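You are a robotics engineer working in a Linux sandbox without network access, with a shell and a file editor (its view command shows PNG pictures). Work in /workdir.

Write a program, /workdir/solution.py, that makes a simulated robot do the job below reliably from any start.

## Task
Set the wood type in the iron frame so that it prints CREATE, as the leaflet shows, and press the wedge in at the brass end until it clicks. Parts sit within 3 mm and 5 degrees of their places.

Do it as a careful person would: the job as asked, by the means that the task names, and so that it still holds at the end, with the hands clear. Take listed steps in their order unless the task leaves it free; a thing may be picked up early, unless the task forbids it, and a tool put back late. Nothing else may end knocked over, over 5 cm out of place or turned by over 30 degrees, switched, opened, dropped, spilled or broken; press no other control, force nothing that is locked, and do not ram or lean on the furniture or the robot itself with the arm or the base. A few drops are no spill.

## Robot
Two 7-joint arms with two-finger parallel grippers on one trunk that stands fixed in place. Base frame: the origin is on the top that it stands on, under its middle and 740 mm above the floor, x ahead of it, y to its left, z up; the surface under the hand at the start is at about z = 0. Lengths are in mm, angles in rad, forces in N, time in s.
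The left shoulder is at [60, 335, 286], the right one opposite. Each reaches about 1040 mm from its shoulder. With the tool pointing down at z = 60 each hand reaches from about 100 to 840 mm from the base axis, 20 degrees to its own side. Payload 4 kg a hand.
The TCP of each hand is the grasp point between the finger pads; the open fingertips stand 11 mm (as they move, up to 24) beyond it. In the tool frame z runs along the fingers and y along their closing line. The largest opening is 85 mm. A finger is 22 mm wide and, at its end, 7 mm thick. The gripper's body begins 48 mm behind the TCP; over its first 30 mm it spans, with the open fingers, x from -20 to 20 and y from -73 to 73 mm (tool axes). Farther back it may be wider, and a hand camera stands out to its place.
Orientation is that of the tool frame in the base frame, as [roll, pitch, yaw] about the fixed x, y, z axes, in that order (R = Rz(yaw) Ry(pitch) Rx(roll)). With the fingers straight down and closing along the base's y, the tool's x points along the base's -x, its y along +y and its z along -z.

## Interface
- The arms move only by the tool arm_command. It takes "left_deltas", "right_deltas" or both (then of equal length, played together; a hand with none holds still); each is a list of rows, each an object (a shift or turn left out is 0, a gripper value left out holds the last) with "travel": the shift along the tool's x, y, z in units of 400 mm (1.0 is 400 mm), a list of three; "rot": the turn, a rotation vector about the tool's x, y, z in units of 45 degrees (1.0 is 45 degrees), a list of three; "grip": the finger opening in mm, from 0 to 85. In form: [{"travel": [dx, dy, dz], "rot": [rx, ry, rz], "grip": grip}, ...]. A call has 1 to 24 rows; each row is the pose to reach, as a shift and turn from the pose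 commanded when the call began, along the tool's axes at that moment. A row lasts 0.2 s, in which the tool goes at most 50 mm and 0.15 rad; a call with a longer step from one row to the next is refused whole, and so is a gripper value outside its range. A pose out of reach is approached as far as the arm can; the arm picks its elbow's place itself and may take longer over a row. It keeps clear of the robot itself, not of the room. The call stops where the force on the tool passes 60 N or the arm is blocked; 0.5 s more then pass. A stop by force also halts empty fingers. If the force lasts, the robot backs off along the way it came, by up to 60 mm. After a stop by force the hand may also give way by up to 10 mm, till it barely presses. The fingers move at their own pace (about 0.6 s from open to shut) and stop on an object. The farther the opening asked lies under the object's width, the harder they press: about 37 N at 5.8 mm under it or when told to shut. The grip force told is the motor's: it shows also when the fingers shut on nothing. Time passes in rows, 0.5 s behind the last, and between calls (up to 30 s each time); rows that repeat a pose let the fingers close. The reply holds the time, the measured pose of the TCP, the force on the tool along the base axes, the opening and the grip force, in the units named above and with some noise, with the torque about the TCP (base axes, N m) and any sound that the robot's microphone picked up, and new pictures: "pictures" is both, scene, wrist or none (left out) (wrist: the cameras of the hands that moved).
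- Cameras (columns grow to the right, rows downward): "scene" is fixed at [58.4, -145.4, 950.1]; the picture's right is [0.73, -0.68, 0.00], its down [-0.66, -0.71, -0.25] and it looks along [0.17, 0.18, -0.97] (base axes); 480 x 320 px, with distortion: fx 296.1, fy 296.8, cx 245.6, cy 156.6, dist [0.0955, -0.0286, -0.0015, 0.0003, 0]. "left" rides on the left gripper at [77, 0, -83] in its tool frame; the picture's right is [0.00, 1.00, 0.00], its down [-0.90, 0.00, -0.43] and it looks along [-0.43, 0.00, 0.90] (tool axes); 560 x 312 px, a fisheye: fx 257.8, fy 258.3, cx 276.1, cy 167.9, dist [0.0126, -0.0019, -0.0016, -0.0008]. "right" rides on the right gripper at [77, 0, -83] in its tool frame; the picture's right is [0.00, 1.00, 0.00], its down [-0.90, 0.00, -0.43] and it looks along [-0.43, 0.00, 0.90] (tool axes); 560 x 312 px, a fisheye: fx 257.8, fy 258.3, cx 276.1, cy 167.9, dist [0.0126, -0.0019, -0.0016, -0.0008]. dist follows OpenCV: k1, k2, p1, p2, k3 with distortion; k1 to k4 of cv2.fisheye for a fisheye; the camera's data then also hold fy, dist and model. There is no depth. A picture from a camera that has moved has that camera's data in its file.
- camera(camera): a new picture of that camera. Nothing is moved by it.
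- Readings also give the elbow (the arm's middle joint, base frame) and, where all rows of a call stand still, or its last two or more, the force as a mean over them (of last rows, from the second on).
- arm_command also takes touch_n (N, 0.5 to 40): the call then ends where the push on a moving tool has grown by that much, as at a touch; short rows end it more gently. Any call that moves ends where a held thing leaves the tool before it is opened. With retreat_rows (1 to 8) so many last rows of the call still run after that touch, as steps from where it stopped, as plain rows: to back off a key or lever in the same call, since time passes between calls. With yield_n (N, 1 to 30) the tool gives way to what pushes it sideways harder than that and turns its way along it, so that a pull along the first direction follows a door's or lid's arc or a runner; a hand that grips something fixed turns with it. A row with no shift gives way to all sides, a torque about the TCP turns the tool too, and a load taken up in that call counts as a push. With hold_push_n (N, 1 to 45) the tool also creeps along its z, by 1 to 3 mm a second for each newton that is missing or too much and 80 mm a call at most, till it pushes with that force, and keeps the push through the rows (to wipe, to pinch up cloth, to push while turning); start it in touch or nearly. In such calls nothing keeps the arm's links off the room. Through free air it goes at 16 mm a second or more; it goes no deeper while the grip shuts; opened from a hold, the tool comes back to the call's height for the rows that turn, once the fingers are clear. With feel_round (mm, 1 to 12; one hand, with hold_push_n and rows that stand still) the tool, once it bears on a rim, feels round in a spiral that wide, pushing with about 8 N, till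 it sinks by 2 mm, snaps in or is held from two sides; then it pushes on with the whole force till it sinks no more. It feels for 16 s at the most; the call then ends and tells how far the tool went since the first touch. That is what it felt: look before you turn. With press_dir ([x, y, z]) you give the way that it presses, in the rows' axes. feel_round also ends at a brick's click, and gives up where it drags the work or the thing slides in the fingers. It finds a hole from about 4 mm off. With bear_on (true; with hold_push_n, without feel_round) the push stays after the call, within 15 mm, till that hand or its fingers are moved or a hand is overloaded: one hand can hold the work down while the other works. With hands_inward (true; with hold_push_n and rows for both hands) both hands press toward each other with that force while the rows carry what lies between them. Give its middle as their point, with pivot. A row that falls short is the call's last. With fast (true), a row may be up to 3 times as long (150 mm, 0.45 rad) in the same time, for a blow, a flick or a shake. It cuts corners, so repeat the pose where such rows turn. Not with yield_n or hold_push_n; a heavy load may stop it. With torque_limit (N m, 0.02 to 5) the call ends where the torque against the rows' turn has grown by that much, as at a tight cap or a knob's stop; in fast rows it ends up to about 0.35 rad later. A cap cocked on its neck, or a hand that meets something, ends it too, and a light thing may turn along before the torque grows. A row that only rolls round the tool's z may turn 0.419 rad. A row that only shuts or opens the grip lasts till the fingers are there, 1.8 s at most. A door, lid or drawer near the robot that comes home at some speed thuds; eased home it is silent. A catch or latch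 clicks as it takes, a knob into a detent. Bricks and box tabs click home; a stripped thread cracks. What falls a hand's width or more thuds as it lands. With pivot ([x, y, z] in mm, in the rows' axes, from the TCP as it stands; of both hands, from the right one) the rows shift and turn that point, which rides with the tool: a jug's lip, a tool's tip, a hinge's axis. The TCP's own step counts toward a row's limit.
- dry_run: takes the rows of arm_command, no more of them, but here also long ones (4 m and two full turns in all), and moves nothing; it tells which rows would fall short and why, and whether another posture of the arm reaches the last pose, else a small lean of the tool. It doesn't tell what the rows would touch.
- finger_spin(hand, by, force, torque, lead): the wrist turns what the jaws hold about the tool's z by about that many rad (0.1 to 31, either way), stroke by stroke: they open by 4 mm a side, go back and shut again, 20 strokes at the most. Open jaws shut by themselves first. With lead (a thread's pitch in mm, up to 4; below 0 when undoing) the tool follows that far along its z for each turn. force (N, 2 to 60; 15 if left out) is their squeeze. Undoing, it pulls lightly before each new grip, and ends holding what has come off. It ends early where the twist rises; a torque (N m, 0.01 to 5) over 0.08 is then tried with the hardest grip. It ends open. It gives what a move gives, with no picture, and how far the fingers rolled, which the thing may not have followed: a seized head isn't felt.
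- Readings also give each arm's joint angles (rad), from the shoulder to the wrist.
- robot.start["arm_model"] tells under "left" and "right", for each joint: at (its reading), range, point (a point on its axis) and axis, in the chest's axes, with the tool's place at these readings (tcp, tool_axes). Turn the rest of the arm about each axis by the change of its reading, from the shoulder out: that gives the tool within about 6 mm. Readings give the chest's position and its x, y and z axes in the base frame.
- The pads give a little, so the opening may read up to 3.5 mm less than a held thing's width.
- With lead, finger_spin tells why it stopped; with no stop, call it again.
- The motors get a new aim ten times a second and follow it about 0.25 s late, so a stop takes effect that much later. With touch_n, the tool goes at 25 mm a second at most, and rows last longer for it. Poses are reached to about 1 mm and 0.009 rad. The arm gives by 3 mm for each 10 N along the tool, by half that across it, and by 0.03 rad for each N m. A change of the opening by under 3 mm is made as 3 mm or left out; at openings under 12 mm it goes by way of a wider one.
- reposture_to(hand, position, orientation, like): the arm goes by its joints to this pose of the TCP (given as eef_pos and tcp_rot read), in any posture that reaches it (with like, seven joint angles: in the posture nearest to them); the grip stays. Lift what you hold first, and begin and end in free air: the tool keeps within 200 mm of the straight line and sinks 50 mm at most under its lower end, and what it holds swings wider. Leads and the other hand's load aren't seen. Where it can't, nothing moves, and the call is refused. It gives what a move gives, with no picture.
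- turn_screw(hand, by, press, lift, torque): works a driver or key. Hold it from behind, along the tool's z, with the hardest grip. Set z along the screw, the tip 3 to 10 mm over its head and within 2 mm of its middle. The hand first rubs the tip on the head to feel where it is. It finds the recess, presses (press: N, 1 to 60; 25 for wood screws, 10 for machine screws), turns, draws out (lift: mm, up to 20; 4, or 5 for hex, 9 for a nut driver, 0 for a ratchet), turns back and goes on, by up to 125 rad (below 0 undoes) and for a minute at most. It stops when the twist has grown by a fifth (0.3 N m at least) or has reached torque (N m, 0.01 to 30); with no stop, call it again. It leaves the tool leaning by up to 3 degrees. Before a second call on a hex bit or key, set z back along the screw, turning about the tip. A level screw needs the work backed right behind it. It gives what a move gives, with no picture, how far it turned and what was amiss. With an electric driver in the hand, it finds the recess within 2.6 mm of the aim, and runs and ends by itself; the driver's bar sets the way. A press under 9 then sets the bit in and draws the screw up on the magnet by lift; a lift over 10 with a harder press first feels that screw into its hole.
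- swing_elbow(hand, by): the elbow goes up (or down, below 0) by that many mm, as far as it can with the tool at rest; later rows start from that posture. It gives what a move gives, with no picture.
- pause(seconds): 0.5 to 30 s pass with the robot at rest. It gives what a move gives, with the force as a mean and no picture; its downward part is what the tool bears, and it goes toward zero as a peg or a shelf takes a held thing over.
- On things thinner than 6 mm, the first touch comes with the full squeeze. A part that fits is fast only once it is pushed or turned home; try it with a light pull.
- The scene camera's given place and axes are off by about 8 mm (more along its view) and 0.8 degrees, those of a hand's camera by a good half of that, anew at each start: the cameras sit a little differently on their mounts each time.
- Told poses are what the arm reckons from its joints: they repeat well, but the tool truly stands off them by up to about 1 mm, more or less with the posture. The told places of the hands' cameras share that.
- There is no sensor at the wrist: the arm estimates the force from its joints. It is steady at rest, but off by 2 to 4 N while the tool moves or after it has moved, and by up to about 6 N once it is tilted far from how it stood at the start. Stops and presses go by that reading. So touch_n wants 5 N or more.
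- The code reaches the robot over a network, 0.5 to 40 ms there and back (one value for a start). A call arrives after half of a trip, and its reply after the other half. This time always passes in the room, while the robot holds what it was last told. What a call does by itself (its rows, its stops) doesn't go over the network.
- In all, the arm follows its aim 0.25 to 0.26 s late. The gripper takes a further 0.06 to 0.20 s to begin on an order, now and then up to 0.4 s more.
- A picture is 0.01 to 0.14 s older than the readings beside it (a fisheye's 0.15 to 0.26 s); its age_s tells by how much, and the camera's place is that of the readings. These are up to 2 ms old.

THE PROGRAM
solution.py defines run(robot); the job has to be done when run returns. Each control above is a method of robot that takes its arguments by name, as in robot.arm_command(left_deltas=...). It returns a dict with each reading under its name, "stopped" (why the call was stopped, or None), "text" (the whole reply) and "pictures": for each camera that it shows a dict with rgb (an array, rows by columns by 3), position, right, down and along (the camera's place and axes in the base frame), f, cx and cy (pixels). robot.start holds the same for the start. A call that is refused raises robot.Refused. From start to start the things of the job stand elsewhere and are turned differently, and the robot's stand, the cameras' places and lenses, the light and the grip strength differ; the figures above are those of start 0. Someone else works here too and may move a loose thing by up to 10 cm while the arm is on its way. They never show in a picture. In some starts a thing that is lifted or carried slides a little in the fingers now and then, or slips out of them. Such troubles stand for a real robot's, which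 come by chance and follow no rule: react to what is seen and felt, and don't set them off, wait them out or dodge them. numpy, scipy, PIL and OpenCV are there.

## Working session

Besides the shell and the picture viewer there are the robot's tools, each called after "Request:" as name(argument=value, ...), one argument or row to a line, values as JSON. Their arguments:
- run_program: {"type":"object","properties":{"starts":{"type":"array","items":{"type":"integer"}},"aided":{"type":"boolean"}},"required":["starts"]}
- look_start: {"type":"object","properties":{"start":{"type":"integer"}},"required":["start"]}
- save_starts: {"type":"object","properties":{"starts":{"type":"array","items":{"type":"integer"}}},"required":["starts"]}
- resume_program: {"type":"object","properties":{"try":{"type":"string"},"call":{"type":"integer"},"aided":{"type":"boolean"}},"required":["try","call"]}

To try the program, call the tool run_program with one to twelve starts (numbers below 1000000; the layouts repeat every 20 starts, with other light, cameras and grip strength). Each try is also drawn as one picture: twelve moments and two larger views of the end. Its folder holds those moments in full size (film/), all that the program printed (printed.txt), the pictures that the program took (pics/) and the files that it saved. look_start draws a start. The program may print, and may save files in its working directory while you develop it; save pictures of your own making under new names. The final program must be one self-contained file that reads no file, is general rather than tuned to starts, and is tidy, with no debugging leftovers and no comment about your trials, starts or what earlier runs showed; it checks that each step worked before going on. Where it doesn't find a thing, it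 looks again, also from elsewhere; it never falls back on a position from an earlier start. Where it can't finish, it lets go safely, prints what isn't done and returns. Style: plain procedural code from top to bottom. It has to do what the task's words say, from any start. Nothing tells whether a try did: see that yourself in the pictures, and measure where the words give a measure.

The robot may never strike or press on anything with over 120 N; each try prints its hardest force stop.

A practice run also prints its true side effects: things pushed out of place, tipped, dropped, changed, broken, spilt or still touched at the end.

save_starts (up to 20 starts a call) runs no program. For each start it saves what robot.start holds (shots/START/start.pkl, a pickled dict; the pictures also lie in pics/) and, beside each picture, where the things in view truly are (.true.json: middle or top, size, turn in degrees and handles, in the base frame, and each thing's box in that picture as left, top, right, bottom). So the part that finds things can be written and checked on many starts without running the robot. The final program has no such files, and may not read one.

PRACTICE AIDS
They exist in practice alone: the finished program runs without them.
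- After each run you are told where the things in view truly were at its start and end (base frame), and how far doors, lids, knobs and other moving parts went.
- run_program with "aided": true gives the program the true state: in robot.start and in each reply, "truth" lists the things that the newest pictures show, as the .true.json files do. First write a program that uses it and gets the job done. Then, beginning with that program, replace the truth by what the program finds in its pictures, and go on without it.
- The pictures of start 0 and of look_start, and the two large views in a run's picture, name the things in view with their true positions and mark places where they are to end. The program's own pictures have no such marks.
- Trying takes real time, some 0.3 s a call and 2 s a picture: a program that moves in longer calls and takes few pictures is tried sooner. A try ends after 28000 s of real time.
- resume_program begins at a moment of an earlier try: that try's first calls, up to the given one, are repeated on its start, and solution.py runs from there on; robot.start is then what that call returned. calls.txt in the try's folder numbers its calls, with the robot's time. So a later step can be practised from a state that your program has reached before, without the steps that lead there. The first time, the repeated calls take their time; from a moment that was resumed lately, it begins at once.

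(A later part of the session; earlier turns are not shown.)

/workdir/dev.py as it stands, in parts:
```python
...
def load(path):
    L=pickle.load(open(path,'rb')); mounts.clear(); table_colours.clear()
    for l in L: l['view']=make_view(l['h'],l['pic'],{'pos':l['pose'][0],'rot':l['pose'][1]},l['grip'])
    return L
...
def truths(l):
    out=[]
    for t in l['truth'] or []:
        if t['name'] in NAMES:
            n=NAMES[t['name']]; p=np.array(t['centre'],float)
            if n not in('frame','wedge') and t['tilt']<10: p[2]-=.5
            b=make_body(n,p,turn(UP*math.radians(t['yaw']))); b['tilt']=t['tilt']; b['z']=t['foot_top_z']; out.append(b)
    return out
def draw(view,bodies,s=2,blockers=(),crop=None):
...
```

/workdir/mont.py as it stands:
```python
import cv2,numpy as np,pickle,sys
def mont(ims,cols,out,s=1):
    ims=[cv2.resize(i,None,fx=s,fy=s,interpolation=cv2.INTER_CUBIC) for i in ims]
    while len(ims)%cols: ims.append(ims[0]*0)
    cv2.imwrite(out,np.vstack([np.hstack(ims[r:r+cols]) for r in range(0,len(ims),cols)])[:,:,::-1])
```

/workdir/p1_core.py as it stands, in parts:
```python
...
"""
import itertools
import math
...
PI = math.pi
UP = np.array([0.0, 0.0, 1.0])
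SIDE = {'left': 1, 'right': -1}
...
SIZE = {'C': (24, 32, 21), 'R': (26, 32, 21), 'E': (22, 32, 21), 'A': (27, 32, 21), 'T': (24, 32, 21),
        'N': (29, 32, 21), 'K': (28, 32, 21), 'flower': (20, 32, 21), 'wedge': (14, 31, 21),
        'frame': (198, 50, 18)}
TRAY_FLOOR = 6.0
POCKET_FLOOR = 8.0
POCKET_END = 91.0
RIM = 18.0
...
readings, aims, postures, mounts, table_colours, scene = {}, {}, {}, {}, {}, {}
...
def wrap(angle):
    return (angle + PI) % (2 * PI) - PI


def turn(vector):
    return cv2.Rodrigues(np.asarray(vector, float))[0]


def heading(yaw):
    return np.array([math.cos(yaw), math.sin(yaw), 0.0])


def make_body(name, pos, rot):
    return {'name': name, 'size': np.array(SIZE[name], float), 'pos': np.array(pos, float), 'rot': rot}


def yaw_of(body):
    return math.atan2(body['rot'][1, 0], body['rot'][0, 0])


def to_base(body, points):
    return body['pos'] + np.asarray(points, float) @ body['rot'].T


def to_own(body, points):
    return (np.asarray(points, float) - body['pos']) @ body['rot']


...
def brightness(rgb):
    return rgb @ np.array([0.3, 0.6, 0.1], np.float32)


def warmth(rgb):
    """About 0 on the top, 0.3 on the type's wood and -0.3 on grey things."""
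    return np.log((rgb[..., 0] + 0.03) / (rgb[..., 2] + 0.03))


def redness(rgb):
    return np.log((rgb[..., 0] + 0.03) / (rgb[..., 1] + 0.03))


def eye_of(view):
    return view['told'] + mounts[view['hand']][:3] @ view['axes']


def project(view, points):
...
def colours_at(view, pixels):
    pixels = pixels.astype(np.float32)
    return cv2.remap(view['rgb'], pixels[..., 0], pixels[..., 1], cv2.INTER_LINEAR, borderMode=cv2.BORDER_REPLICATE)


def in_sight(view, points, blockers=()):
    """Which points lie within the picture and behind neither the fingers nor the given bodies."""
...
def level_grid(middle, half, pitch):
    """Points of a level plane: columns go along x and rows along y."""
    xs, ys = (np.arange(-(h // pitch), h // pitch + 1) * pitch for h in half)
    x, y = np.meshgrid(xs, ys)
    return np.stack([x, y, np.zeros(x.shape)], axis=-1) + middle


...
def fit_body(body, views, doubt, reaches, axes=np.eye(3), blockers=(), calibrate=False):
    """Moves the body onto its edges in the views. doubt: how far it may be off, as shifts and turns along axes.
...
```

```bash
cd /workdir && cat >> dev.py <<'E'
def calibrated(run):
    """load + calibrate both hands from the truth's frame (cached)"""
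    import os
    L=load(run); c=run.replace('log.pkl','mounts.pkl')
    if os.path.exists(c): mounts.update(pickle.load(open(c,'rb'))); return L
    rng=np.random.default_rng(0)
    for h in SIDE:
        V=[l for l in L if l['h']==h and 'calib' in l['tag']]; f0=[b for b in truths(V[0]) if b['name']=='frame'][0]; f0['pos'][2]=9; res=[]
        for k in range(5):
            mounts[h]=np.zeros(6); g=dict(f0,pos=f0['pos']+[*rng.normal(0,3,2),0])
            f=fit_body(g,[l['view'] for l in V],[10,10,0,0,0,.1],[24,16,10,6,4,3,3],calibrate=True); res.append((f['match'],k,mounts[h].copy()))
        mounts[h]=max(res)[2]
    pickle.dump(dict(mounts),open(c,'wb')); return L
E
cat > t3.py <<'E'
exec(open('p1_core.py').read()); exec(open('dev.py').read())
acc={}
for run in sorted(glob.glob('runs/008*/log.pkl')):
    L=calibrated(run); out=[]
    for l in L:
        if 'close' not in l['tag']: continue
        b=min(truths(l),key=lambda b:np.linalg.norm((b['pos']-l['pose'][0])[:2])); b['pos'][2]=16.5; v=l['view']
        f=fit_body(b,[v],[4,4,0,0,0,.1],[6,4,3,2,2])
        out.append('%s(%.1f %.1f %.0f %.2f)'%(b['name'][0],*to_own(b,f['pos'])[:2],math.degrees(wrap(yaw_of(f)-yaw_of(b))),f['match']))
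        g=level_grid([0,0,11.7],(18,18),.25); c=colours_at(v,project(v,to_base(f,g))); t=c[...,0]-.6*c[...,2]
        acc.setdefault(b['name'],[]).append(t/np.percentile(t,92))
    print(run[9:17],' '.join(out))
pickle.dump(acc,open('tmp/acc.pkl','wb'))
mont([np.dstack([np.clip(np.mean(a,0)[::-1]*220+20,0,255).astype(np.uint8)]*3) for a in acc.values()],5,'tmp/a.png',2)
E
python t3.py
```

```text
start10/ K(-0.9 0.3 0 0.93) f(-0.5 -0.3 1 0.94) E(-0.1 -0.2 0 0.91) R(-0.0 -0.4 0 0.90) A(-0.1 -0.5 -0 0.89) T(-0.8 1.3 -0 0.86) C(-0.3 -1.5 0 0.89) w(-0.7 -1.8 -0 0.75) E(1.0 -1.4 -0 0.93) N(-0.5 -1.5 1 0.90)
start11/ E(-0.6 -0.7 -1 0.91) f(0.1 -1.0 -0 0.95) A(0.2 -0.4 -0 0.95) R(0.2 0.3 -0 0.93) C(0.6 -0.2 0 0.85) T(-0.2 0.1 -0 0.84) E(-1.1 0.2 1 0.92) w(-0.7 0.3 1 0.73) N(-0.9 -0.6 1 0.94)
start12/ K(-0.5 1.3 -1 0.87) E(1.1 0.2 -1 0.85) f(0.1 1.4 -1 0.90) A(-0.4 0.9 -1 0.80) R(-0.6 0.9 -0 0.89) T(0.8 -1.4 -1 0.87) C(0.2 1.3 -0 0.83) w(-0.2 1.4 -1 0.72) E(0.6 0.7 0 0.85) N(0.6 0.4 -1 0.91)
start13/ K(0.3 0.7 -0 0.89) f(0.9 0.8 0 0.95) E(0.5 -0.6 -0 0.94) R(0.2 1.2 0 0.94) A(1.3 0.8 -0 0.93) C(0.3 0.4 1 0.85) T(-0.6 -0.7 -0 0.88) E(-0.0 -0.1 0 0.92) w(0.1 -0.0 -0 0.67) N(-0.1 0.4 -0 0.95)
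start14/ E(-1.1 -0.7 -0 0.93) f(-0.2 -1.3 -1 0.94) A(-0.2 -1.5 -1 0.93) R(-0.1 -1.1 -0 0.92) T(0.9 1.4 -1 0.79) C(-0.8 -1.2 -0 0.80) w(-1.6 -1.8 -0 0.75) E(-1.1 1.1 -0 0.86) N(-0.8 1.7 -1 0.87)
start5/l K(-0.8 -0.7 -0 0.96) f(-0.8 -0.9 0 0.90) A(0.6 -1.0 -1 0.87) R(0.8 -1.0 -1 0.89) C(0.3 -1.0 -1 0.85) T(-0.1 1.1 -2 0.81) E(0.0 -1.2 -1 0.87) w(-0.2 -1.6 -4 0.67) N(-1.0 -1.1 0 0.94)
start6/l K(-1.1 1.3 0 0.95) f(-1.0 0.8 1 0.92) E(-1.0 1.6 0 0.93) R(-0.8 -0.2 0 0.94) A(-0.8 -0.6 0 0.95) C(-1.4 -0.4 0 0.86) T(1.6 0.7 0 0.87) E(-0.6 -0.0 0 0.94) w(-0.2 0.3 0 0.77) N(-0.7 0.3 0 0.93)
start8/l K(0.1 0.0 0 0.86) E(-1.1 0.4 0 0.94) f(-0.8 0.7 -0 0.96) A(-0.3 -1.4 1 0.95) R(0.0 -1.2 1 0.93) T(0.2 0.5 1 0.88) C(-0.4 -0.8 1 0.86) w(-1.4 -1.2 1 0.70) E(-0.9 0.3 0 0.93) N(-1.1 0.9 -0 0.96)
```

View /workdir/tmp/a.png

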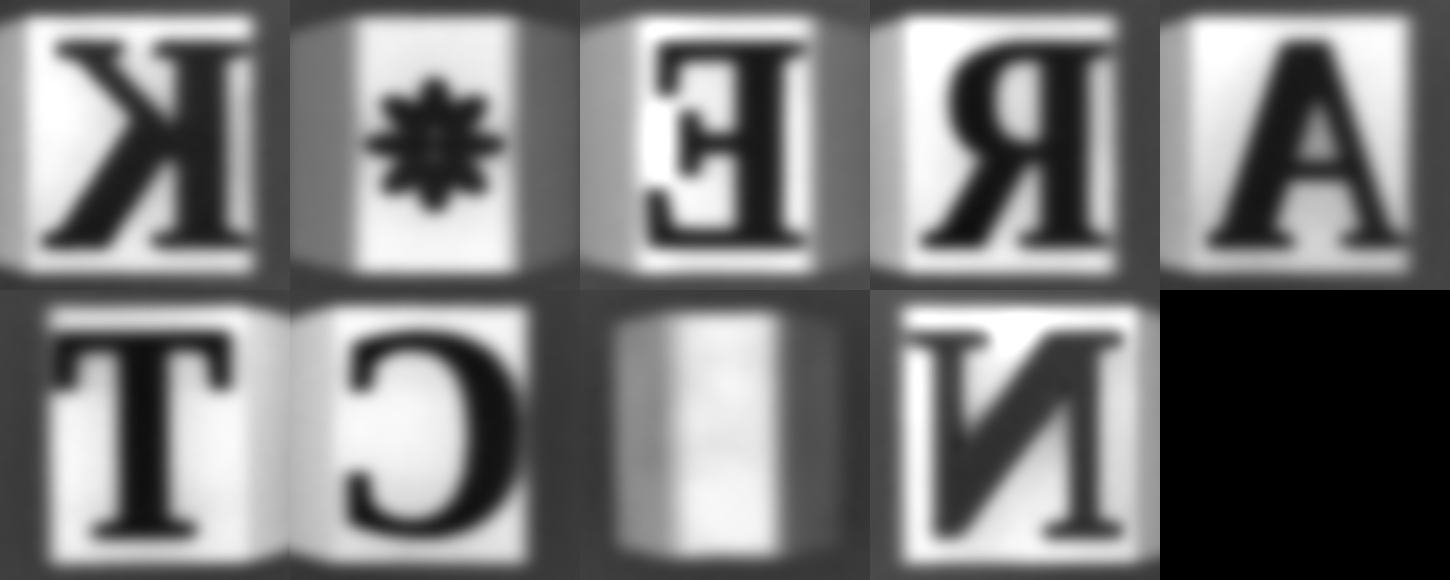

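```bash
cd /workdir && cat > t4.py <<'E'
exec(open('p1_core.py').read()); exec(open('dev.py').read())
for run in sorted(glob.glob('runs/008*/log.pkl')):
    L=calibrated(run); out={'left':[],'right':[]}
    for l in L:
        if 'close' not in l['tag']: continue
        b=min(truths(l),key=lambda b:np.linalg.norm((b['pos']-l['pose'][0])[:2])); b['pos'][2]=16.5; v=l['view']
        f=fit_body(b,[v],[4,4,0,0,0,.1],[6,4,3,2,2]); R=l['pose'][1]
        out[l['h']].append('%s%+4.0f°(%.1f %.1f)'%(b['name'][0],math.degrees(math.atan2(-R[0,1],R[1,1])),*(f['pos']-b['pos'])[:2]))
    for h in out: print(run[9:16],h[0],' '.join(out[h]))
E
python t4.py
```

```text
start10 l K -98°(0.4 0.9) f+104°(-0.4 0.4) N+101°(-1.6 0.2)
start10 r E  -1°(-0.1 -0.2) R-101°(-0.4 0.1) A -87°(-0.5 0.1) T -96°(-1.4 -0.7) C -82°(-1.5 0.1) w -80°(-1.9 0.3) E-100°(-1.5 -0.7)
start11 l E +77°(0.4 1.0) w +97°(0.3 0.7) N +98°(-0.8 0.8)
start11 r E  -7°(-0.7 -0.6) f -82°(-0.9 -0.2) A -93°(-0.5 -0.2) R-107°(0.2 -0.3) C -85°(-0.1 -0.7) T -99°(-0.2 -0.2)
start12 l E +83°(0.6 -0.6) N+104°(0.5 -0.5)
start12 r K-101°(1.4 0.2) E  -4°(1.1 0.2) f -79°(1.4 0.2) A -90°(0.9 0.4) R-104°(1.0 0.4) T -93°(1.5 0.7) C -79°(1.3 0.1) w -77°(1.3 0.5)
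start13 l E +79°(-0.1 0.0) w +99°(-0.0 -0.1) N+100°(0.3 0.2)
start13 r K -91°(0.7 -0.4) f -69°(1.1 -0.6) E  +6°(0.5 -0.5) R -94°(1.2 -0.3) A -80°(1.0 -1.1) C -83°(0.4 -0.2) T -97°(0.6 -0.6)
start14 l E +80°(1.3 0.9) N+101°(1.5 1.1)
start14 r E  -4°(-1.2 -0.6) f -79°(-1.3 -0.1) A -90°(-1.5 0.2) R-104°(-1.1 0.4) T -96°(-1.3 1.0) C -82°(-1.3 0.6) w -80°(-2.1 1.2)
start5/ l K-103°(-0.5 0.9) f +99°(-1.0 0.7) N +91°(-1.1 1.0)
start5/ r A -92°(-1.0 -0.5) R-106°(-1.1 -0.5) C -92°(-1.0 -0.2) T-106°(-1.1 0.2) E-110°(-1.1 0.4) w -90°(-1.6 0.2)
start6/ l K -92°(1.3 1.1) f+110°(0.4 1.2) E +80°(0.1 0.6) w+100°(0.3 0.3) N+101°(0.1 0.8)
start6/ r E  +5°(-1.1 1.5) R -95°(-0.1 0.8) A -81°(-0.7 0.7) C -82°(-0.6 1.3) T -96°(-0.5 1.6)
start8/ l K-101°(0.0 -0.1) f+101°(0.5 0.9) E +86°(0.4 0.9) N+107°(0.5 1.3)
start8/ r E  -4°(-1.0 0.5) A -90°(-1.4 0.3) R-104°(-1.2 0.3) T -90°(-0.5 0.2) C -76°(-0.9 0.1) w -74°(-1.5 1.1)
```

```bash
cd /workdir && cat > t5.py <<'E'
exec(open('p1_core.py').read())
import pickle
acc=pickle.load(open('tmp/acc.pkl','rb')); art={}
for n,a in acc.items():
    if n=='wedge': continue
    m=np.mean(a,0)[::-1]; w=SIZE[n][0]
    g=(np.arange(145)-72)*.25
    ink=(m<.42)&(np.abs(g)[None]<w/2-.8)&(np.abs(g)[:,None]<14.5)
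    xs=g[ink.any(0)]; ys=g[ink.any(1)]; cx=(xs[0]+xs[-1])/2; cy=(ys[0]+ys[-1])/2; print(n,xs[0],xs[-1],ys[0],ys[-1])
    X,Y=np.meshgrid((np.arange(w)-(w-1)/2+cx)*4+72,(np.arange(26)-12.5+cy)*4+72)
    b=cv2.remap(cv2.blur(ink.astype(np.float32),(4,4)),X.astype(np.float32),Y.astype(np.float32),cv2.INTER_LINEAR)>.5
    art[n]=[''.join(" .'#"[2*int(u)+int(v)] for u,v in zip(b[r],b[r+1])) for r in range(0,26,2)]
txt=''
for bank in (['C','R','E','A'],['T','N','K','flower']):
    txt+='\n'.join('|'+'|'.join(art[n][r] for n in bank)+'|' for r in range(13))+'\n'
print(txt); open('tmp/art.txt','w').write(txt)
E
python t5.py
```

```text
K -12.25 13.0 -12.5 12.75
flower -8.5 8.25 -7.75 7.75
E -9.5 9.25 -12.5 12.75
R -11.0 12.0 -12.75 12.75
A -11.75 12.5 -12.75 13.0
T -11.0 10.5 -12.75 12.75
C -10.75 11.0 -12.75 12.75
N -11.75 12.5 -12.5 12.75
|   .....####.....       |         ......####...... |   .################  |          .####.           |
|  ####'' ''''#####.     |      .#####''''######'   |   ###'    ''#####'   |         .#######          |
|  ##'         '#####.   |     #####'     ######    |   ##        #####    |         ########.         |
|  ''           #######. |     #####      ######    |             #####    |        ##########         |
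|                ####### |     #####      ######    |             #####    |       .###########        |
|                ####### |     ######     ######    |      ##.  ..#####    |       #######  ###.       |
|                ####### |      '######..#######    |      ############    |      #######   '###.      |
|                ####### |        ##############    |      ##'   '#####    |     .########.######      |
|                ####### |       .#####' '######    |             #####    |     #################     |
| .#.           #######' |      ######'   ######    |  .          #####    |    #######        ###.    |
| ###          .#####'   |     ######     ######    |  ##         #####    |   .######         '###    |
| ####..    ..#####'     |   .######     .######    |  ###.     ..#####.   |  .#######         .####.  |
|  ''''#########''       |  ######'     #########   |  '#################  |  #########        ####### |
| #####################. |   .####.         ...####.   |    ######      #########.. |                    |
| ####'''########''''### |    '###        .########    |     ''###       '######    |                    |
| ###     ######     '## |     ##        .########     |        ###.      ######    |         ..         |
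| '''     ######      '' |     ##      .##########     |         '###.    ######    |     ....###....    |
|         ######         |     ##.    ############     |           '###..#######    |    ############    |
|         ######         |     ###  .#######'  ###     |           .############    |    .###########    |
|         ######         |     ###########'    ###     |          .#############    |  ################  |
|         ######         |     ##########'     ###     |         ###############    |    '###########'   |
|         ######         |     ########'       ###     |       .#######  '######    |    .###########    |
|         ######         |     #######'        ###     |      .######'    ######    |    ''''####''''    |
|         ######         |     #####'          ###     |     #######'     ######    |         ''         |
|         #######        |     ####'           ####    |   .######'      .######.   |                    |
|       ###########      |     '''           '######'  |  #######'      ########### |                    |
```

```bash
cd /workdir && python - <<'E'
art=open('tmp/art.txt').read()
s='''

# ---------------------------------------------------------------- finding things

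# The raised faces of the type as seen from above. A character is 1 mm wide and 2 mm high.
FACE_NAMES = ['C', 'R', 'E', 'A', 'T', 'N', 'K', 'flower']
FACES = """
'''+art+'''"""


@functools.cache
def face_of(name):
    """A block's top, 1 on bare wood and 0 on the raised face; columns go along its x and rows along its y."""
    bank, column = divmod(FACE_NAMES.index(name), 4)
    lines = [line.split('|')[column + 1] for line in FACES.split('\\n')[1 + 13 * bank:14 + 13 * bank]]
    wood = np.array([[mark not in inked for mark in line] for line in lines for inked in ("#'", '#.')], np.float32)
    return cv2.GaussianBlur(np.pad(wood[::-1], ((3, 3), (0, 0)), constant_values=1), (0, 0), 1.0)


def wood_tone(rgb):
    return rgb[..., 0] - 0.6 * rgb[..., 2]


def disc(radius):
    return cv2.getStructuringElement(cv2.MORPH_ELLIPSE, (2 * radius + 1, 2 * radius + 1))


def plan_view(view, grid, blockers=()):
    return colours_at(view, project(view, grid)), in_sight(view, grid, blockers)


def find_box(name, grid, shade, yaws):
    """The place and turn at which an outline of this size best encloses a high shade, with a low one around it."""
    pitch = grid[0, 1, 0] - grid[0, 0, 0]
    half = np.array(SIZE[name][:2]) / 2
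    kernel_grid = level_grid(0, [np.linalg.norm(half) + 20] * 2, pitch)
    best = None
    for yaw in yaws:
        beyond = (np.abs(kernel_grid @ turn(UP * yaw))[..., :2] - half).max(axis=-1)
        inside, around = (beyond > -14) & (beyond < 0), (beyond > 0) & (beyond < 14)
        scores = cv2.filter2D(shade, -1, inside / inside.sum() - around / around.sum(), borderType=cv2.BORDER_CONSTANT)
        if best is None or scores.max() > best['score']:
            x, y, _ = grid.reshape(-1, 3)[scores.argmax()]
            best = dict(make_body(name, [x, y, SIZE[name][2] / 2], turn(UP * yaw)), score=scores.max())
    return best


def find_tray(view):
    grid = level_grid([310, 280 * np.sign(view['told'][1]), 9], (200, 260), 2.5)
    rgb, seen = plan_view(view, grid)
    tray = find_box('tray', grid, np.clip(-warmth(rgb), 0, 0.25) * seen * 4, np.radians(np.arange(-45, 45, 1.5)))
    return tray if tray['score'] > 0.4 else None


def find_leaflet(views):
    """For each y, the least x of the white leaflet's foot near it."""
    grid = level_grid([550, 0, 0], (200, 600), 4)
    white = np.zeros(grid.shape[:2], np.uint8)
    for view in views:
        rgb, seen = plan_view(view, grid)
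        white |= cv2.morphologyEx(np.uint8(seen & (warmth(rgb) < -0.15) & (brightness(rgb) > 0.75)), cv2.MORPH_OPEN, disc(1))
    for tray in scene['trays']:
        white[np.abs(to_own(tray, grid)[..., :2]).max(axis=-1) < 132] = 0
    foot = np.where(white, grid[..., 0], 750).min(axis=1)
    return grid[:, 0, 1], cv2.erode(foot[:, None], np.ones((31, 1)))[:, 0]


def find_frame(view):
    """The iron frame, dark against the top; the warmer of its ends is the brass one."""
    grid = level_grid([290, 30, RIM], (260, 280), 2.5)
    rgb, seen = plan_view(view, grid)
    seen &= grid[..., 0] < np.interp(grid[..., 1], *scene['leaflet'])
    frame = find_box('frame', grid, np.clip(0.8 - brightness(rgb), -0.1, 0.4) * seen * 2.5, np.radians(np.arange(0, 180, 2)))
    ends = [plan_view(view, to_base(frame, level_grid([x, 0, 9], (7, 12), 1))) for x in (-95, 95)]
    brass, iron = (warmth(rgb).mean(axis=0).max() for rgb, _ in ends)
    if frame['score'] < 0.3 or abs(brass - iron) < 0.15 or not all(seen.mean() > 0.9 for _, seen in ends):
        return None
    return frame if brass > iron else dict(frame, rot=turn(UP * PI) @ frame['rot'])


def floor_under(place):
    if np.all(np.abs(to_own(scene['frame'], place)[:2]) < (POCKET_END, 18)):
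        return POCKET_FLOOR
    return TRAY_FLOOR * any(np.abs(to_own(tray, place)[:2]).max() < 125 for tray in scene['trays'])


def read_block(view, place, reach, names=FACE_NAMES, yaws=np.radians(np.arange(0, 360, 5))):
    """The upright block within reach of a place whose top best shows one of the faces, with its 'score'."""
    half = 24 + reach
    tone = wood_tone(colours_at(view, project(view, level_grid(place + 11.5 * UP, (half + 8, half + 8), 1))))
    best = {'score': -1}
    for yaw in yaws:
        matrix = cv2.getRotationMatrix2D((half + 8, half + 8), math.degrees(yaw), 1)
        matrix[:, 2] -= 8.5
        turned = cv2.warpAffine(tone, matrix, (2 * half + 2, 2 * half + 2))
        for name in names:
            width = SIZE[name][0]
            left = half + 1 - reach - (width + 1) // 2
            scores = cv2.matchTemplate(turned[9:-9, left:left + width + 2 * reach], face_of(name), cv2.TM_CCOEFF_NORMED)
            _, score, _, (column, row) = cv2.minMaxLoc(scores)
            if score > best['score']:
                shift = [left + column + width / 2 - half, row + 25 - half, 0]
                best = dict(make_body(name, place + turn(UP * yaw) @ shift, turn(UP * yaw)), score=score)
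    return best


def corners_of(body, margin=0.0):
    return to_base(body, np.array(list(itertools.product((-1, 1), repeat=3))) * (body['size'] / 2 + margin))


def find_parts(view, middle, half):
    """The loose parts around a place: upright type by its face, the wedge by its red, any other wood as 'stray'."""
    grid = level_grid([*middle[:2], 20], (half, half), 1.5)
    brass = dict(scene['frame'], pos=to_base(scene['frame'], [-95, 0, 0]), size=np.array([12, 40, 20]))
    rgb, seen = plan_view(view, grid, [brass, *scene['line']])
    seen &= grid[..., 0] < np.interp(grid[..., 1], *scene['leaflet']) - 5
    wood = cv2.morphologyEx(np.uint8(seen & (warmth(rgb) > 0.12)), cv2.MORPH_CLOSE, disc(4))
    wood = cv2.morphologyEx(wood, cv2.MORPH_OPEN, disc(4))
    parts = []
    while wood.any() and len(parts) < 20:
        depth = cv2.distanceTransform(wood, cv2.DIST_L2, 3)
        seed = np.unravel_index(cv2.GaussianBlur(depth, (0, 0), 3).argmax(), wood.shape)
        near = np.linalg.norm(grid - grid[seed], axis=-1) < 24
        place = grid[near & (wood > 0)].mean(axis=0)
        place += (place - eye_of(view)) * (20 - floor_under(place) - 10.5) / (eye_of(view)[2] - 20)
        part = read_block(view, place, 12)
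        if np.median(redness(rgb)[near & (wood > 0)]) > 0.4:
            part = make_body('wedge', place, np.eye(3))
        elif part['score'] < 0.62:
            part = dict(make_body('stray', place, np.eye(3)), was=part)
        wood[near | (seen & ~in_sight(view, grid, [dict(part, size=part['size'] + 4)]))] = 0
        wood = cv2.morphologyEx(wood, cv2.MORPH_OPEN, disc(4))
        parts.append(part)
    return parts
'''
open('p2_find.py','w').write(s)
s=open('p1_core.py').read()
s=s.replace("import itertools","import functools\nimport itertools").replace("'frame': (198, 50, 18)}","'stray': (30, 30, 24), 'frame': (198, 50, 18), 'tray': (241, 241, 11)}")
open('p1_core.py','w').write(s)
E
python --version; cat > t6.py <<'E'
exec(open('p1_core.py').read()); exec(open('p2_find.py').read()); exec(open('dev.py').read())
for run in sorted(glob.glob('runs/008*/log.pkl')):
    L=calibrated(run); T=sum([l['truth'] for l in L],[]); o=run[9:16]; t0=time.time()
    scene['trays']=[find_tray(l['view']) for l in L[:2]]
    for tr in scene['trays']:
        t=min([t for t in T if 'tray' in t['name']],key=lambda t:np.linalg.norm(t['centre']-tr['pos']))
        o+=' tray(%.0f %.0f %.0f° %.2f)'%(*(tr['pos']-t['centre'])[:2],(math.degrees(yaw_of(tr))-t['yaw']+45)%90-45,tr['score'])
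    scene['leaflet']=find_leaflet([l['view'] for l in L[:2]]); t=[t for t in T if 'leaflet' in t['name']][0]
    a=math.radians(t['yaw']); ends=[np.array(t['centre'])+s*heading(a)-96*heading(a+PI/2) for s in(-210,-100,0,100,210)]
    o+=' leaf '+str([int(np.interp(e[1],*scene['leaflet'])-e[0]) for e in ends]); print(o,'%.1fs'%(time.time()-t0))
    f0=[b for l in L for b in truths(l) if b['name']=='frame'][0]; f0['pos'][2]=9; scene['frame']=f0; scene['line']=[]
    for l in L:
        if 'tray' not in l['tag']: continue
        t0=time.time(); P=find_parts(l['view'],l['pose'][0],170); o='   '
        for p in P:
            b=min(truths(l),key=lambda b:np.linalg.norm((b['pos']-p['pos'])[:2]))
            o+=' %s%s(%.0f %.0f %.0f° %.2f)'%(p['name'][:2],'' if b['name']==p['name'] else '!='+b['name'],*(p['pos']-b['pos'])[:2],math.degrees(wrap(yaw_of(p)-yaw_of(b))),p.get('was',p).get('score',0))
        print(o,'%.1fs'%(time.time()-t0))
E
python t6.py
```

```text
Python 3.13.15
start10 tray(2 -2 -0° 0.73) tray(-2 0 1° 0.77) leaf [6, 4, 6, 5, 3] 0.5s
    E(-0 -1 1° 0.87) K(-0 -1 3° 0.88) fl(-0 -1 -179° 0.92) 0.6s
    N(-1 0 -1° 0.89) E(-1 -0 0° 0.90) we(-1 -1 80° 0.00) T(-1 -1 1° 0.92) C(-1 0 2° 0.90) 1.0s
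start11 tray(2 -3 -0° 0.70) tray(-2 -2 -0° 0.73) leaf [7, 5, 3, 2, 0] 0.5s
    fl(-1 1 -178° 0.92) E(0 -0 -3° 0.88) K(-0 -1 -1° 0.90) 0.6s
    N(-1 -0 2° 0.88) E(0 -0 -2° 0.92) T(-1 0 -1° 0.91) we(-0 -2 83° 0.00) C(0 -1 0° 0.90) 0.9s
start12 tray(-0 0 -2° 0.73) tray(-0 -0 -0° 0.74) leaf [2, 1, 1, 5, 5] 0.5s
    A(-2 -0 0° 0.89) fl(-0 -1 179° 0.93) E(-1 -0 -1° 0.88) K(1 0 1° 0.90) 0.7s
    N(0 1 1° 0.85) E(1 1 2° 0.88) we(1 -1 77° 0.00) T(1 1 -2° 0.91) C(2 0 -1° 0.89) 0.9s
start13 tray(0 -2 0° 0.73) tray(0 0 0° 0.74) leaf [2, 2, -1, 0, 0] 0.5s
    E(-2 -1 -1° 0.92) fl(-1 -2 179° 0.93) 0.4s
    N(1 -1 -0° 0.88) we(1 -1 81° 0.00) T(-1 -0 2° 0.91) E(0 0 1° 0.91) 0.7s
start14 tray(4 1 -0° 0.73) tray(-3 0 -0° 0.76) leaf [5, 4, 2, 0, 0] 0.5s
    fl(1 -0 179° 0.92) E(1 1 -1° 0.85) K(2 1 1° 0.88) 0.6s
    N(-2 2 -1° 0.88) E(-1 2 0° 0.91) we(-1 -0 80° 0.00) T(-1 0 1° 0.91) C(-0 2 2° 0.91) 0.9s
start5/ tray(1 1 0° 0.75) tray(-2 1 -1° 0.72) leaf [7, 7, 7, 3, 3] 0.5s
    A(0 -0 -3° 0.89) E(-1 1 1° 0.89) 0.4s
    N(-1 2 -1° 0.84) we(-0 -0 90° 0.00) E(-1 2 0° 0.87) T(-0 0 1° 0.91) 0.7s
start6/ tray(1 -0 1° 0.73) tray(-2 2 1° 0.74) leaf [6, 6, 2, 2, 2] 0.5s
    A(1 -1 1° 0.90) E(-0 -0 0° 0.88) K(1 0 2° 0.91) fl(0 1 -180° 0.94) 0.7s
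    N(-0 1 -1° 0.87) E(-1 2 0° 0.92) we(-0 1 80° 0.00) T(-1 2 1° 0.93) C(-1 1 2° 0.92) 0.9s
start8/ tray(2 -2 -0° 0.72) tray(0 0 1° 0.74) leaf [3, 0, 2, 2, 6] 0.5s
    A(-1 1 0° 0.92) E(0 1 -1° 0.88) K(1 0 1° 0.92) R(-1 0 -1° 0.93) fl(-0 -0 179° 0.93) 0.9s
    N(0 1 3° 0.88) E(-0 0 -1° 0.92) we(-1 -0 74° 0.00) T(-0 1 0° 0.90) C(-1 -0 1° 0.91) 0.9s
```

```bash
cd /workdir && cat > t7.py <<'E'
exec(open('p1_core.py').read()); exec(open('p2_find.py').read()); exec(open('dev.py').read())
ims=[]
for run in ['runs/008_start13/log.pkl','runs/008_start5/log.pkl','runs/007_start9/log.pkl']:
    L=calibrated(run)
    for l in [l for l in L if 'tray' in l['tag']][:2] if '008' in run else [l for l in L if 'odd' in l['tag']][4:6]:
        v=l['view']; g=level_grid([*l['pose'][0][:2],20],(170,170),1.5); c,ok=plan_view(v,g)
        w=np.clip(warmth(c)*300+128,0,255); m=np.uint8(ok&(warmth(c)>.12))*255
        ims+= [np.clip(c*170*(0.4+0.6*ok[...,None]),0,255).astype(np.uint8), np.dstack([w]*3).astype(np.uint8),np.dstack([m]*3)]
mont(ims,6,'tmp/a.png',1.05)
E
python t7.py
```

```text
(no output)
```

View /workdir/tmp/a.png

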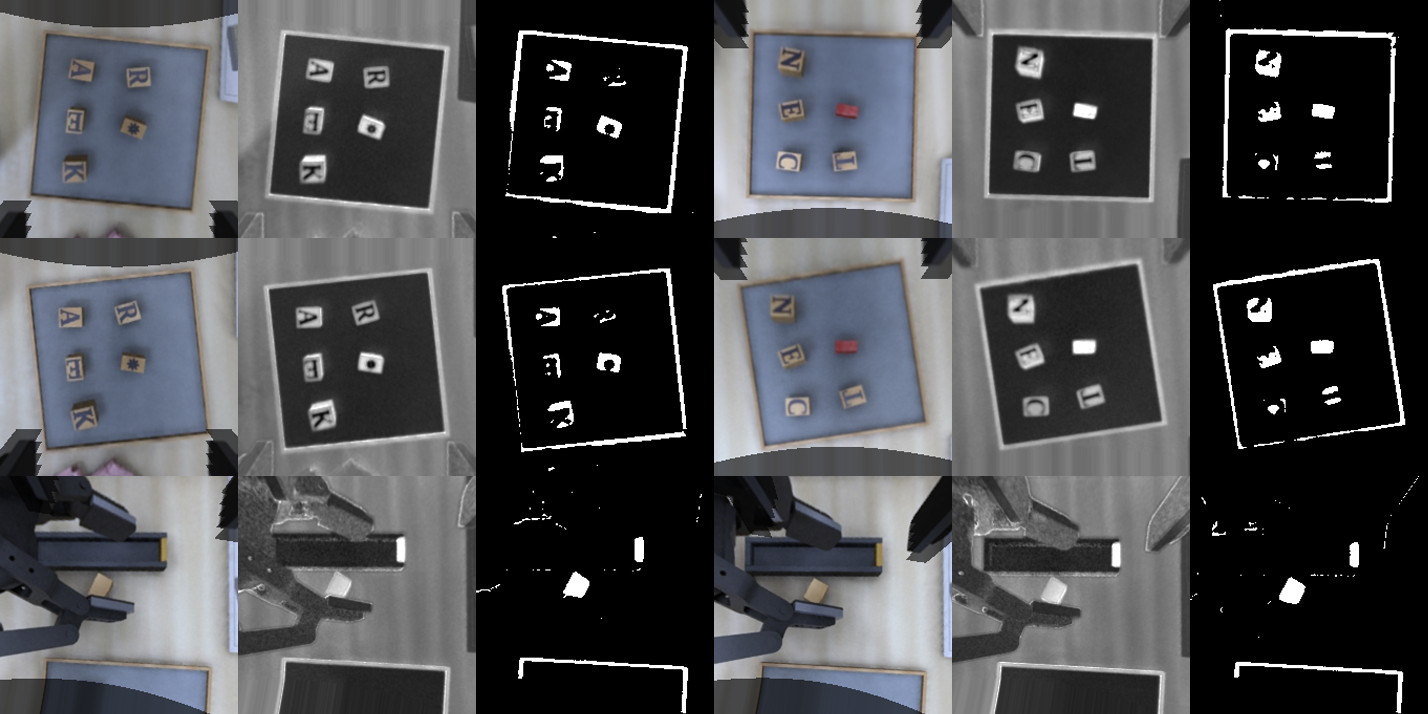

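```bash
cd /workdir && python - <<'E'
s=open('p2_find.py').read()
a=s.index('def find_parts')
s=s[:a]+'''def wholly_seen(view, body, middle, half):
    return np.abs(body['pos'] - middle)[:2].max() < half - 15 and in_sight(view, corners_of(body)).all()


def find_parts(view, middle, half):
    """Brings the loose parts around a place up to date: upright type by its face, the wedge by its red, and any
    other piece of wood as a 'stray'."""
    grid, eye, frame = level_grid([*middle[:2], 20], (half, half), 1.5), eye_of(view), scene['frame']
    brass = dict(frame, pos=to_base(frame, [-95, 0, 0]), size=np.array([10, 36, 18]))
    rgb, seen = plan_view(view, grid, [brass, *scene['line']])
    seen &= (grid[..., 0] < np.interp(grid[..., 1], *scene['leaflet']) - 5) & (np.hypot(grid[..., 0], grid[..., 1]) > 120)
    behind = grid + (grid - eye) * 8 / (eye[2] - 20)
    off_grey = np.min([(np.abs(to_own(box, behind)) - box['size'] / 2)[..., :2].max(axis=-1)
                       for box in (frame, *scene['trays'])], axis=0)
    warm = warmth(rgb)
    odd = seen & ((warm > np.where(off_grey < -7, -0.14, 0.12)) | ((off_grey > 16) & (warm < -0.14)))
    odd = cv2.morphologyEx(np.uint8(odd), cv2.MORPH_CLOSE, disc(3))
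    found = []
    for _ in range(24):
        odd = cv2.morphologyEx(odd, cv2.MORPH_OPEN, disc(4))
        if not odd.any():
            break
        depth = cv2.GaussianBlur(cv2.distanceTransform(odd, cv2.DIST_L2, 3), (0, 0), 3)
        near = (np.linalg.norm(grid - grid.reshape(-1, 3)[depth.argmax()], axis=-1) < 24) & (odd > 0)
        place = grid[near].mean(axis=0)
        place += (place - eye) * (9.5 - floor_under(place)) / (eye[2] - 20)
        part = make_body('wedge', place, np.eye(3)) if np.median(redness(rgb)[near]) > 0.4 else read_block(view, place, 12)
        if part.get('score', 1) < LEGIBLE:
            part = make_body('stray', place, np.eye(3))
        odd[near | ~in_sight(view, grid, [dict(part, size=part['size'] + 4)])] = 0
        if wholly_seen(view, part, middle, half) and (part['name'] != 'stray' or np.median(warm[near]) > 0.08):
            found.append(part)
    scene['parts'] = found + [part for part in scene['parts'] if not wholly_seen(view, part, middle, half - 5)
                              and all(np.linalg.norm(part['pos'] - new['pos']) > 20 for new in found)]
    return found


def fit_lying(name, place, views, tipped):
    """Fits a part that may lie on any of its faces or, if tipped, lean on something."""
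    tilts = [np.zeros(3)] + [0.45 * heading(k * PI / 3) for k in range(6) if tipped]
    fits = []
    for rest, tilt, yaw in itertools.product((UP, [1, 0, 0], [0, 1, 0]), tilts, np.arange(6) * PI / 6):
        rot = turn(tilt) @ turn(UP * yaw) @ turn(np.multiply(rest, PI / 2))
        body = make_body(name, [*place[:2], floor_under(place) + np.abs(rot[2]) @ SIZE[name] / 2], rot)
        fits.append(fit_body(body, views, [6, 6, 5 * tipped, 0.2 * tipped, 0.2 * tipped, 0.3], [12, 7, 4], blockers=scene['line']))
    fits = [fit_body(fit, views, [3, 3, 3 * tipped, 0.1 * tipped, 0.1 * tipped, 0.1], [4, 3, 2, 2], blockers=scene['line'])
            for fit in sorted(fits, key=lambda fit: -fit['match'])[:8]]
    return max(fits, key=lambda fit: fit['match'])


def ink_on(view, body, normal):
    """The share of a face that is dark with the raised letter, or None where the view doesn't show that face."""
    across = np.eye(3)[normal == 0] * body['size']
    points = to_base(body, normal * (body['size'] / 2 + 0.5) + level_grid(0, (0.33, 0.33), 0.03)[..., :2] @ across)
    ray = eye_of(view) - points.mean(axis=(0, 1))
    rgb, seen = plan_view(view, points, scene['line'])
    if ray @ body['rot'] @ normal < 0.25 * np.linalg.norm(ray) or seen.mean() < 0.6:
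        return None
    return np.mean(warmth(rgb[seen]) < 0)
'''
s=s.replace('''

@functools.cache''','''LEGIBLE = 0.7


@functools.cache''',1)
open('p2_find.py','w').write(s)
E
cat > t6.py <<'E'
exec(open('p1_core.py').read()); exec(open('p2_find.py').read()); exec(open('dev.py').read())
def setup(L):
    T=sum([l['truth'] for l in L],[]); f0=[b for l in L for b in truths(l) if b['name']=='frame'][0]; f0['pos'][2]=9; scene['frame']=f0; scene['line']=[]; scene['parts']=[]
    scene['trays']=[make_body('tray',t['centre'],turn(UP*math.radians(t['yaw']))) for t in {t['name']:t for t in T if 'tray' in t['name']}.values()]
    scene['leaflet']=([0],[[t for t in T if 'leaflet' in t['name']][0]['centre'][0]-100])
def show(l,P):
    o=''
    for p in P:
        b=min(truths(l),key=lambda b:np.linalg.norm((b['pos']-p['pos'])[:2])); e=(p['pos']-b['pos'])[:2]; a=math.degrees(wrap(yaw_of(p)-yaw_of(b)))
        good=b['name']==p['name'] and np.abs(e).max()<3.5 and (abs(a)<6 or p['name'] in('wedge','flower')) and b['tilt']<10
        o+=' %s%.0f'%(p['name'][0],p.get('score',0)*100) if good else ' [%s!=%s/%d (%.0f %.0f %.0f° %.2f)]'%(p['name'],b['name'],b['tilt'],*e,a,p.get('score',0))
    return o
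if __name__=='__main__' and len(sys.argv)>1:
  for run in sorted(glob.glob(sys.argv[1])):
    L=calibrated(run); setup(L); o=run[9:16]
    for l in L:
        if 'tray' in l['tag'] or 'lost' in l['tag']: o+=' |'+show(l,find_parts(l['view'],l['pose'][0],170))
        if 'close' in l['tag']: o+=' |'+show(l,find_parts(l['view'],l['pose'][0],50))
        if 'odd' in l['tag']: o+=' |'+show(l,find_parts(l['view'],l['pose'][0],70))
    print(o)
E
python t6.py 'runs/00[78]*/log.pkl'
```

```text
start4/ | K88 A91 R91 f92 E88 | N87 E87 T92 C91 w0 | [stray!=R/90 (2 -1 19° 0.00)] | [stray!=R/90 (-1 -2 19° 0.00)] f93 | [stray!=R/90 (4 4 19° 0.00)] | [stray!=R/90 (-2 2 19° 0.00)] | [stray!=C/180 (-4 2 -113° 0.00)] | [stray!=C/180 (2 1 -113° 0.00)] | [stray!=C/180 (-2 1 -113° 0.00)] w0 | [stray!=C/180 (-2 -1 -113° 0.00)] w0 | [wedge!=wedge/90 (-1 -2 69° 0.00)] | [wedge!=wedge/90 (-1 -3 69° 0.00)] | [wedge!=wedge/90 (0 -4 69° 0.00)] | [wedge!=wedge/90 (0 -4 69° 0.00)] | [stray!=E/90 (1 4 -56° 0.00)] | [stray!=E/90 (1 5 -56° 0.00)] | [stray!=E/90 (-2 -3 -56° 0.00)] | [stray!=E/90 (6 -2 -56° 0.00)] | [stray!=flower/90 (-2 4 -171° 0.00)] | [stray!=flower/90 (-4 5 -171° 0.00)] | [stray!=flower/90 (1 -3 -171° 0.00)] | [stray!=flower/90 (5 5 -171° 0.00)] | [wedge!=wedge/90 (-1 -3 69° 0.00)] | [stray!=T/95 (3 -1 -176° 0.00)] | [stray!=T/95 (1 7 -176° 0.00)] | [stray!=T/95 (-3 -1 -176° 0.00)] | [stray!=E/90 (-2 -2 -130° 0.00)] | [stray!=E/90 (-4 -2 -130° 0.00)] | [stray!=E/90 (2 -1 -130° 0.00)] [wedge!=wedge/90 (1 15 69° 0.00)] | [stray!=E/90 (1 3 -130° 0.00)] | K91 [stray!=A/157 (-2 2 85° 0.00)] | K94 [stray!=A/157 (4 1 85° 0.00)] | K90 [stray!=A/157 (-2 6 85° 0.00)] [stray!=R/90 (3 8 87° 0.00)] [stray!=flower/90 (5 5 -171° 0.00)] | N88 [stray!=C/180 (0 1 -113° 0.00)] [stray!=T/95 (-5 2 -176°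 0.00)] [stray!=E/90 (5 -1 -56° 0.00)] | [wedge!=wedge/90 (-1 -2 69° 0.00)] [stray!=E/90 (-5 -3 -130° 0.00)]
start9/ | K89 A89 R90 f92 E87 | N89 E89 T95 C92 w0 | [stray!=R/180 (-3 -0 -119° 0.00)] | T92 [stray!=R/180 (-1 -1 -119° 0.00)] | [stray!=R/180 (2 -3 -119° 0.00)] | [stray!=R/180 (-0 1 -119° 0.00)] T94 | [stray!=C/180 (1 -10 152° 0.00)] | [stray!=C/180 (2 -12 152° 0.00)] | | A77 [A!=A/0 (49 -19 178° 0.72)] | [stray!=A/0 (10 -6 83° 0.00)] | [stray!=A/0 (9 -6 83° 0.00)] | [stray!=C/180 (-1 -6 152° 0.00)] A90 | [stray!=C/180 (-1 -7 152° 0.00)] A91
start10 | K88 A91 R91 E88 f92 | N89 E90 T92 C91 w0 | K90 | f93 | E94 | R93 | A95 | T94 | C94 | w0 | E93 | N93
start11 | K88 A88 R91 E87 f93 | N88 E90 T94 C89 w0 | E93 | f94 | A90 | R90 | C94 | T94 | E89 | w0 | N94
start12 | K91 A91 R91 E89 f92 | N85 E88 T90 C89 w0 | K89 | E95 | f96 | A91 | R92 | T93 | C95 | w0 | E90 | N92
start13 | K90 A93 R90 f94 E90 | N89 E89 T91 C89 w0 | K94 | f95 | E92 | R95 | A94 | C93 | T94 | E91 | w0 | N92
start14 | K88 A88 R90 E86 f92 | N89 E89 T92 C90 w0 | E91 | f94 | A87 | R91 | T94 | C94 | w0 | E92 | N94
start5/ | K91 A91 R90 E90 f95 | N85 E87 T90 C88 w0 | K93 | f94 | A92 | R92 | C95 | T93 | E94 | w0 | N91
start6/ | K90 A92 R92 f94 E90 | N87 E91 T94 C92 w0 | K93 | f94 | E92 | R93 | A94 | C94 | T94 | E90 | w0 | N92
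start8/ | K90 A91 R90 E91 f93 | N87 E91 T92 C90 w0 | K94 | E92 | f94 | A93 | R89 | T95 | C95 | w0 | E91 | N90
```

```bash
cd /workdir && sed -i 's/^LEGIBLE = 0.7$/LEGIBLE = 0.75/' p2_find.py && cat > t8.py <<'E'
exec(open('t6.py').read())
L=calibrated('runs/007_start4/log.pkl'); setup(L)
sets={'R':[15,16,17],'C':[21,22,23],'wedge':[27,28,29],'E':[33,34,35],'flower':[39,40,41],'T':[45,46,47],'E2':[51,52,53],'A':[56,57]}
ims=[]
for n,ii in sets.items():
    n=n.rstrip('2'); V=[L[i]['view'] for i in ii]; l=L[ii[-1]]; b=min([b for b in truths(l) if b['name']==n],key=lambda b:np.linalg.norm(b['pos']-l['pose'][0]))
    t=time.time(); f=fit_lying(n,b['pos']+[3,-2,0],V,True)
    ink=[max([x for x in (ink_on(v,f,s*np.eye(3)[k]) for v in V) if x is not None],default=-1) for k in range(3) for s in (1,-1)]
    print(n,b['tilt'],(f['pos']-b['pos']).round(1),'m%.2f'%f['match'],'up',f['rot'][2].round(2),np.round(ink,2),'%.1fs'%(time.time()-t))
    ims+=[draw(v,[f],2,crop=100) for v in V]
mont(ims,6,'tmp/a.png',1.1)
for run in sorted(glob.glob('runs/008*/log.pkl')):
    L=calibrated(run); setup(L); o=run[9:16]
    for l in L:
        if 'close' in l['tag'] or 'tray' in l['tag']:
            for p in find_parts(l['view'],l['pose'][0],50 if 'close' in l['tag'] else 170):
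                if p['name']=='wedge':
                    b=[b for b in truths(l) if b['name']=='wedge'][0]; t=time.time(); f=fit_lying('wedge',p['pos'],[l['view']],False)
                    o+=' | %s %.0f° up%.0f m%.2f'%((f['pos']-b['pos']).round(1),(math.degrees(yaw_of(f)-yaw_of(b))+90)%180-90,f['rot'][2,2],f['match'])
    print(o,'%.1fs'%(time.time()-t))
E
python t8.py
```

```text
R 90 [ 0.5  0.7 -0. ] m0.68 up [-1.    0.03 -0.01] [-1.  0. -1.  0.  0. -1.] 2.8s
C 180 [-0.7  1.2 -0.2] m0.81 up [0.   0.01 1.  ] [-1.    0.    0.12 -1.    0.   -1.  ] 2.7s
wedge 90 [-0.2  0.3 -1.1] m0.69 up [-1.    0.02  0.07] [-1.  0. -1.  0.  0. -1.] 2.6s
E 90 [ 1.6  0.2 -0.7] m0.70 up [0.   1.   0.01] [ 0.   -1.    0.   -1.   -1.    0.68] 2.6s
flower 90 [ 0.4  1.7 -0.4] m0.71 up [-0.  1.  0.] [-1.  0.  0. -1.  0. -1.] 2.7s
T 95 [0.5 1.7 0.2] m0.70 up [-0.98  0.18  0.12] [-1.  0.  0. -1.  0. -1.] 2.8s
E 90 [-0.   0.   0.4] m0.65 up [0.01 0.33 0.94] [-1.    0.86  0.   -1.    0.   -1.  ] 2.5s
A 157 [0.5 0.9 3.1] m0.76 up [ 0.4  -0.05  0.91] [-1. -1. -1. -1.  0. -1.] 1.9s
start10 | [-1.3  0.4  0.5] 0° up1 m0.78 | [-1.9  0.3  0.5] -0° up1 m0.76 0.6s
start11 | [-0.4  0.3  0.5] 1° up1 m0.76 | [0.3 0.7 0.5] 1° up1 m0.73 0.3s
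start12 | [0.9 0.7 0.5] -0° up1 m0.76 | [1.3 0.5 0.5] -1° up1 m0.70 0.5s
start13 | [0.  0.3 0.5] 1° up1 m0.78 | [-0.  -0.1  0.5] -0° up1 m0.67 0.3s
start14 | [-0.9 -4.3 -3. ] 1° up0 m0.74 | [-2.1  1.2  0.5] -0° up1 m0.75 0.5s
start5/ | [-1.1  1.5  0.5] -1° up1 m0.77 | [-1.7  0.2  0.5] -5° up1 m0.69 0.5s
start6/ | [-1.   3.1  0.5] 1° up1 m0.76 | [0.3 0.3 0.5] 0° up1 m0.78 0.4s
start8/ | [-1.3  1.4  0.5] 1° up1 m0.76 | [-1.5  1.1  0.5] 1° up1 m0.70 0.7s
```

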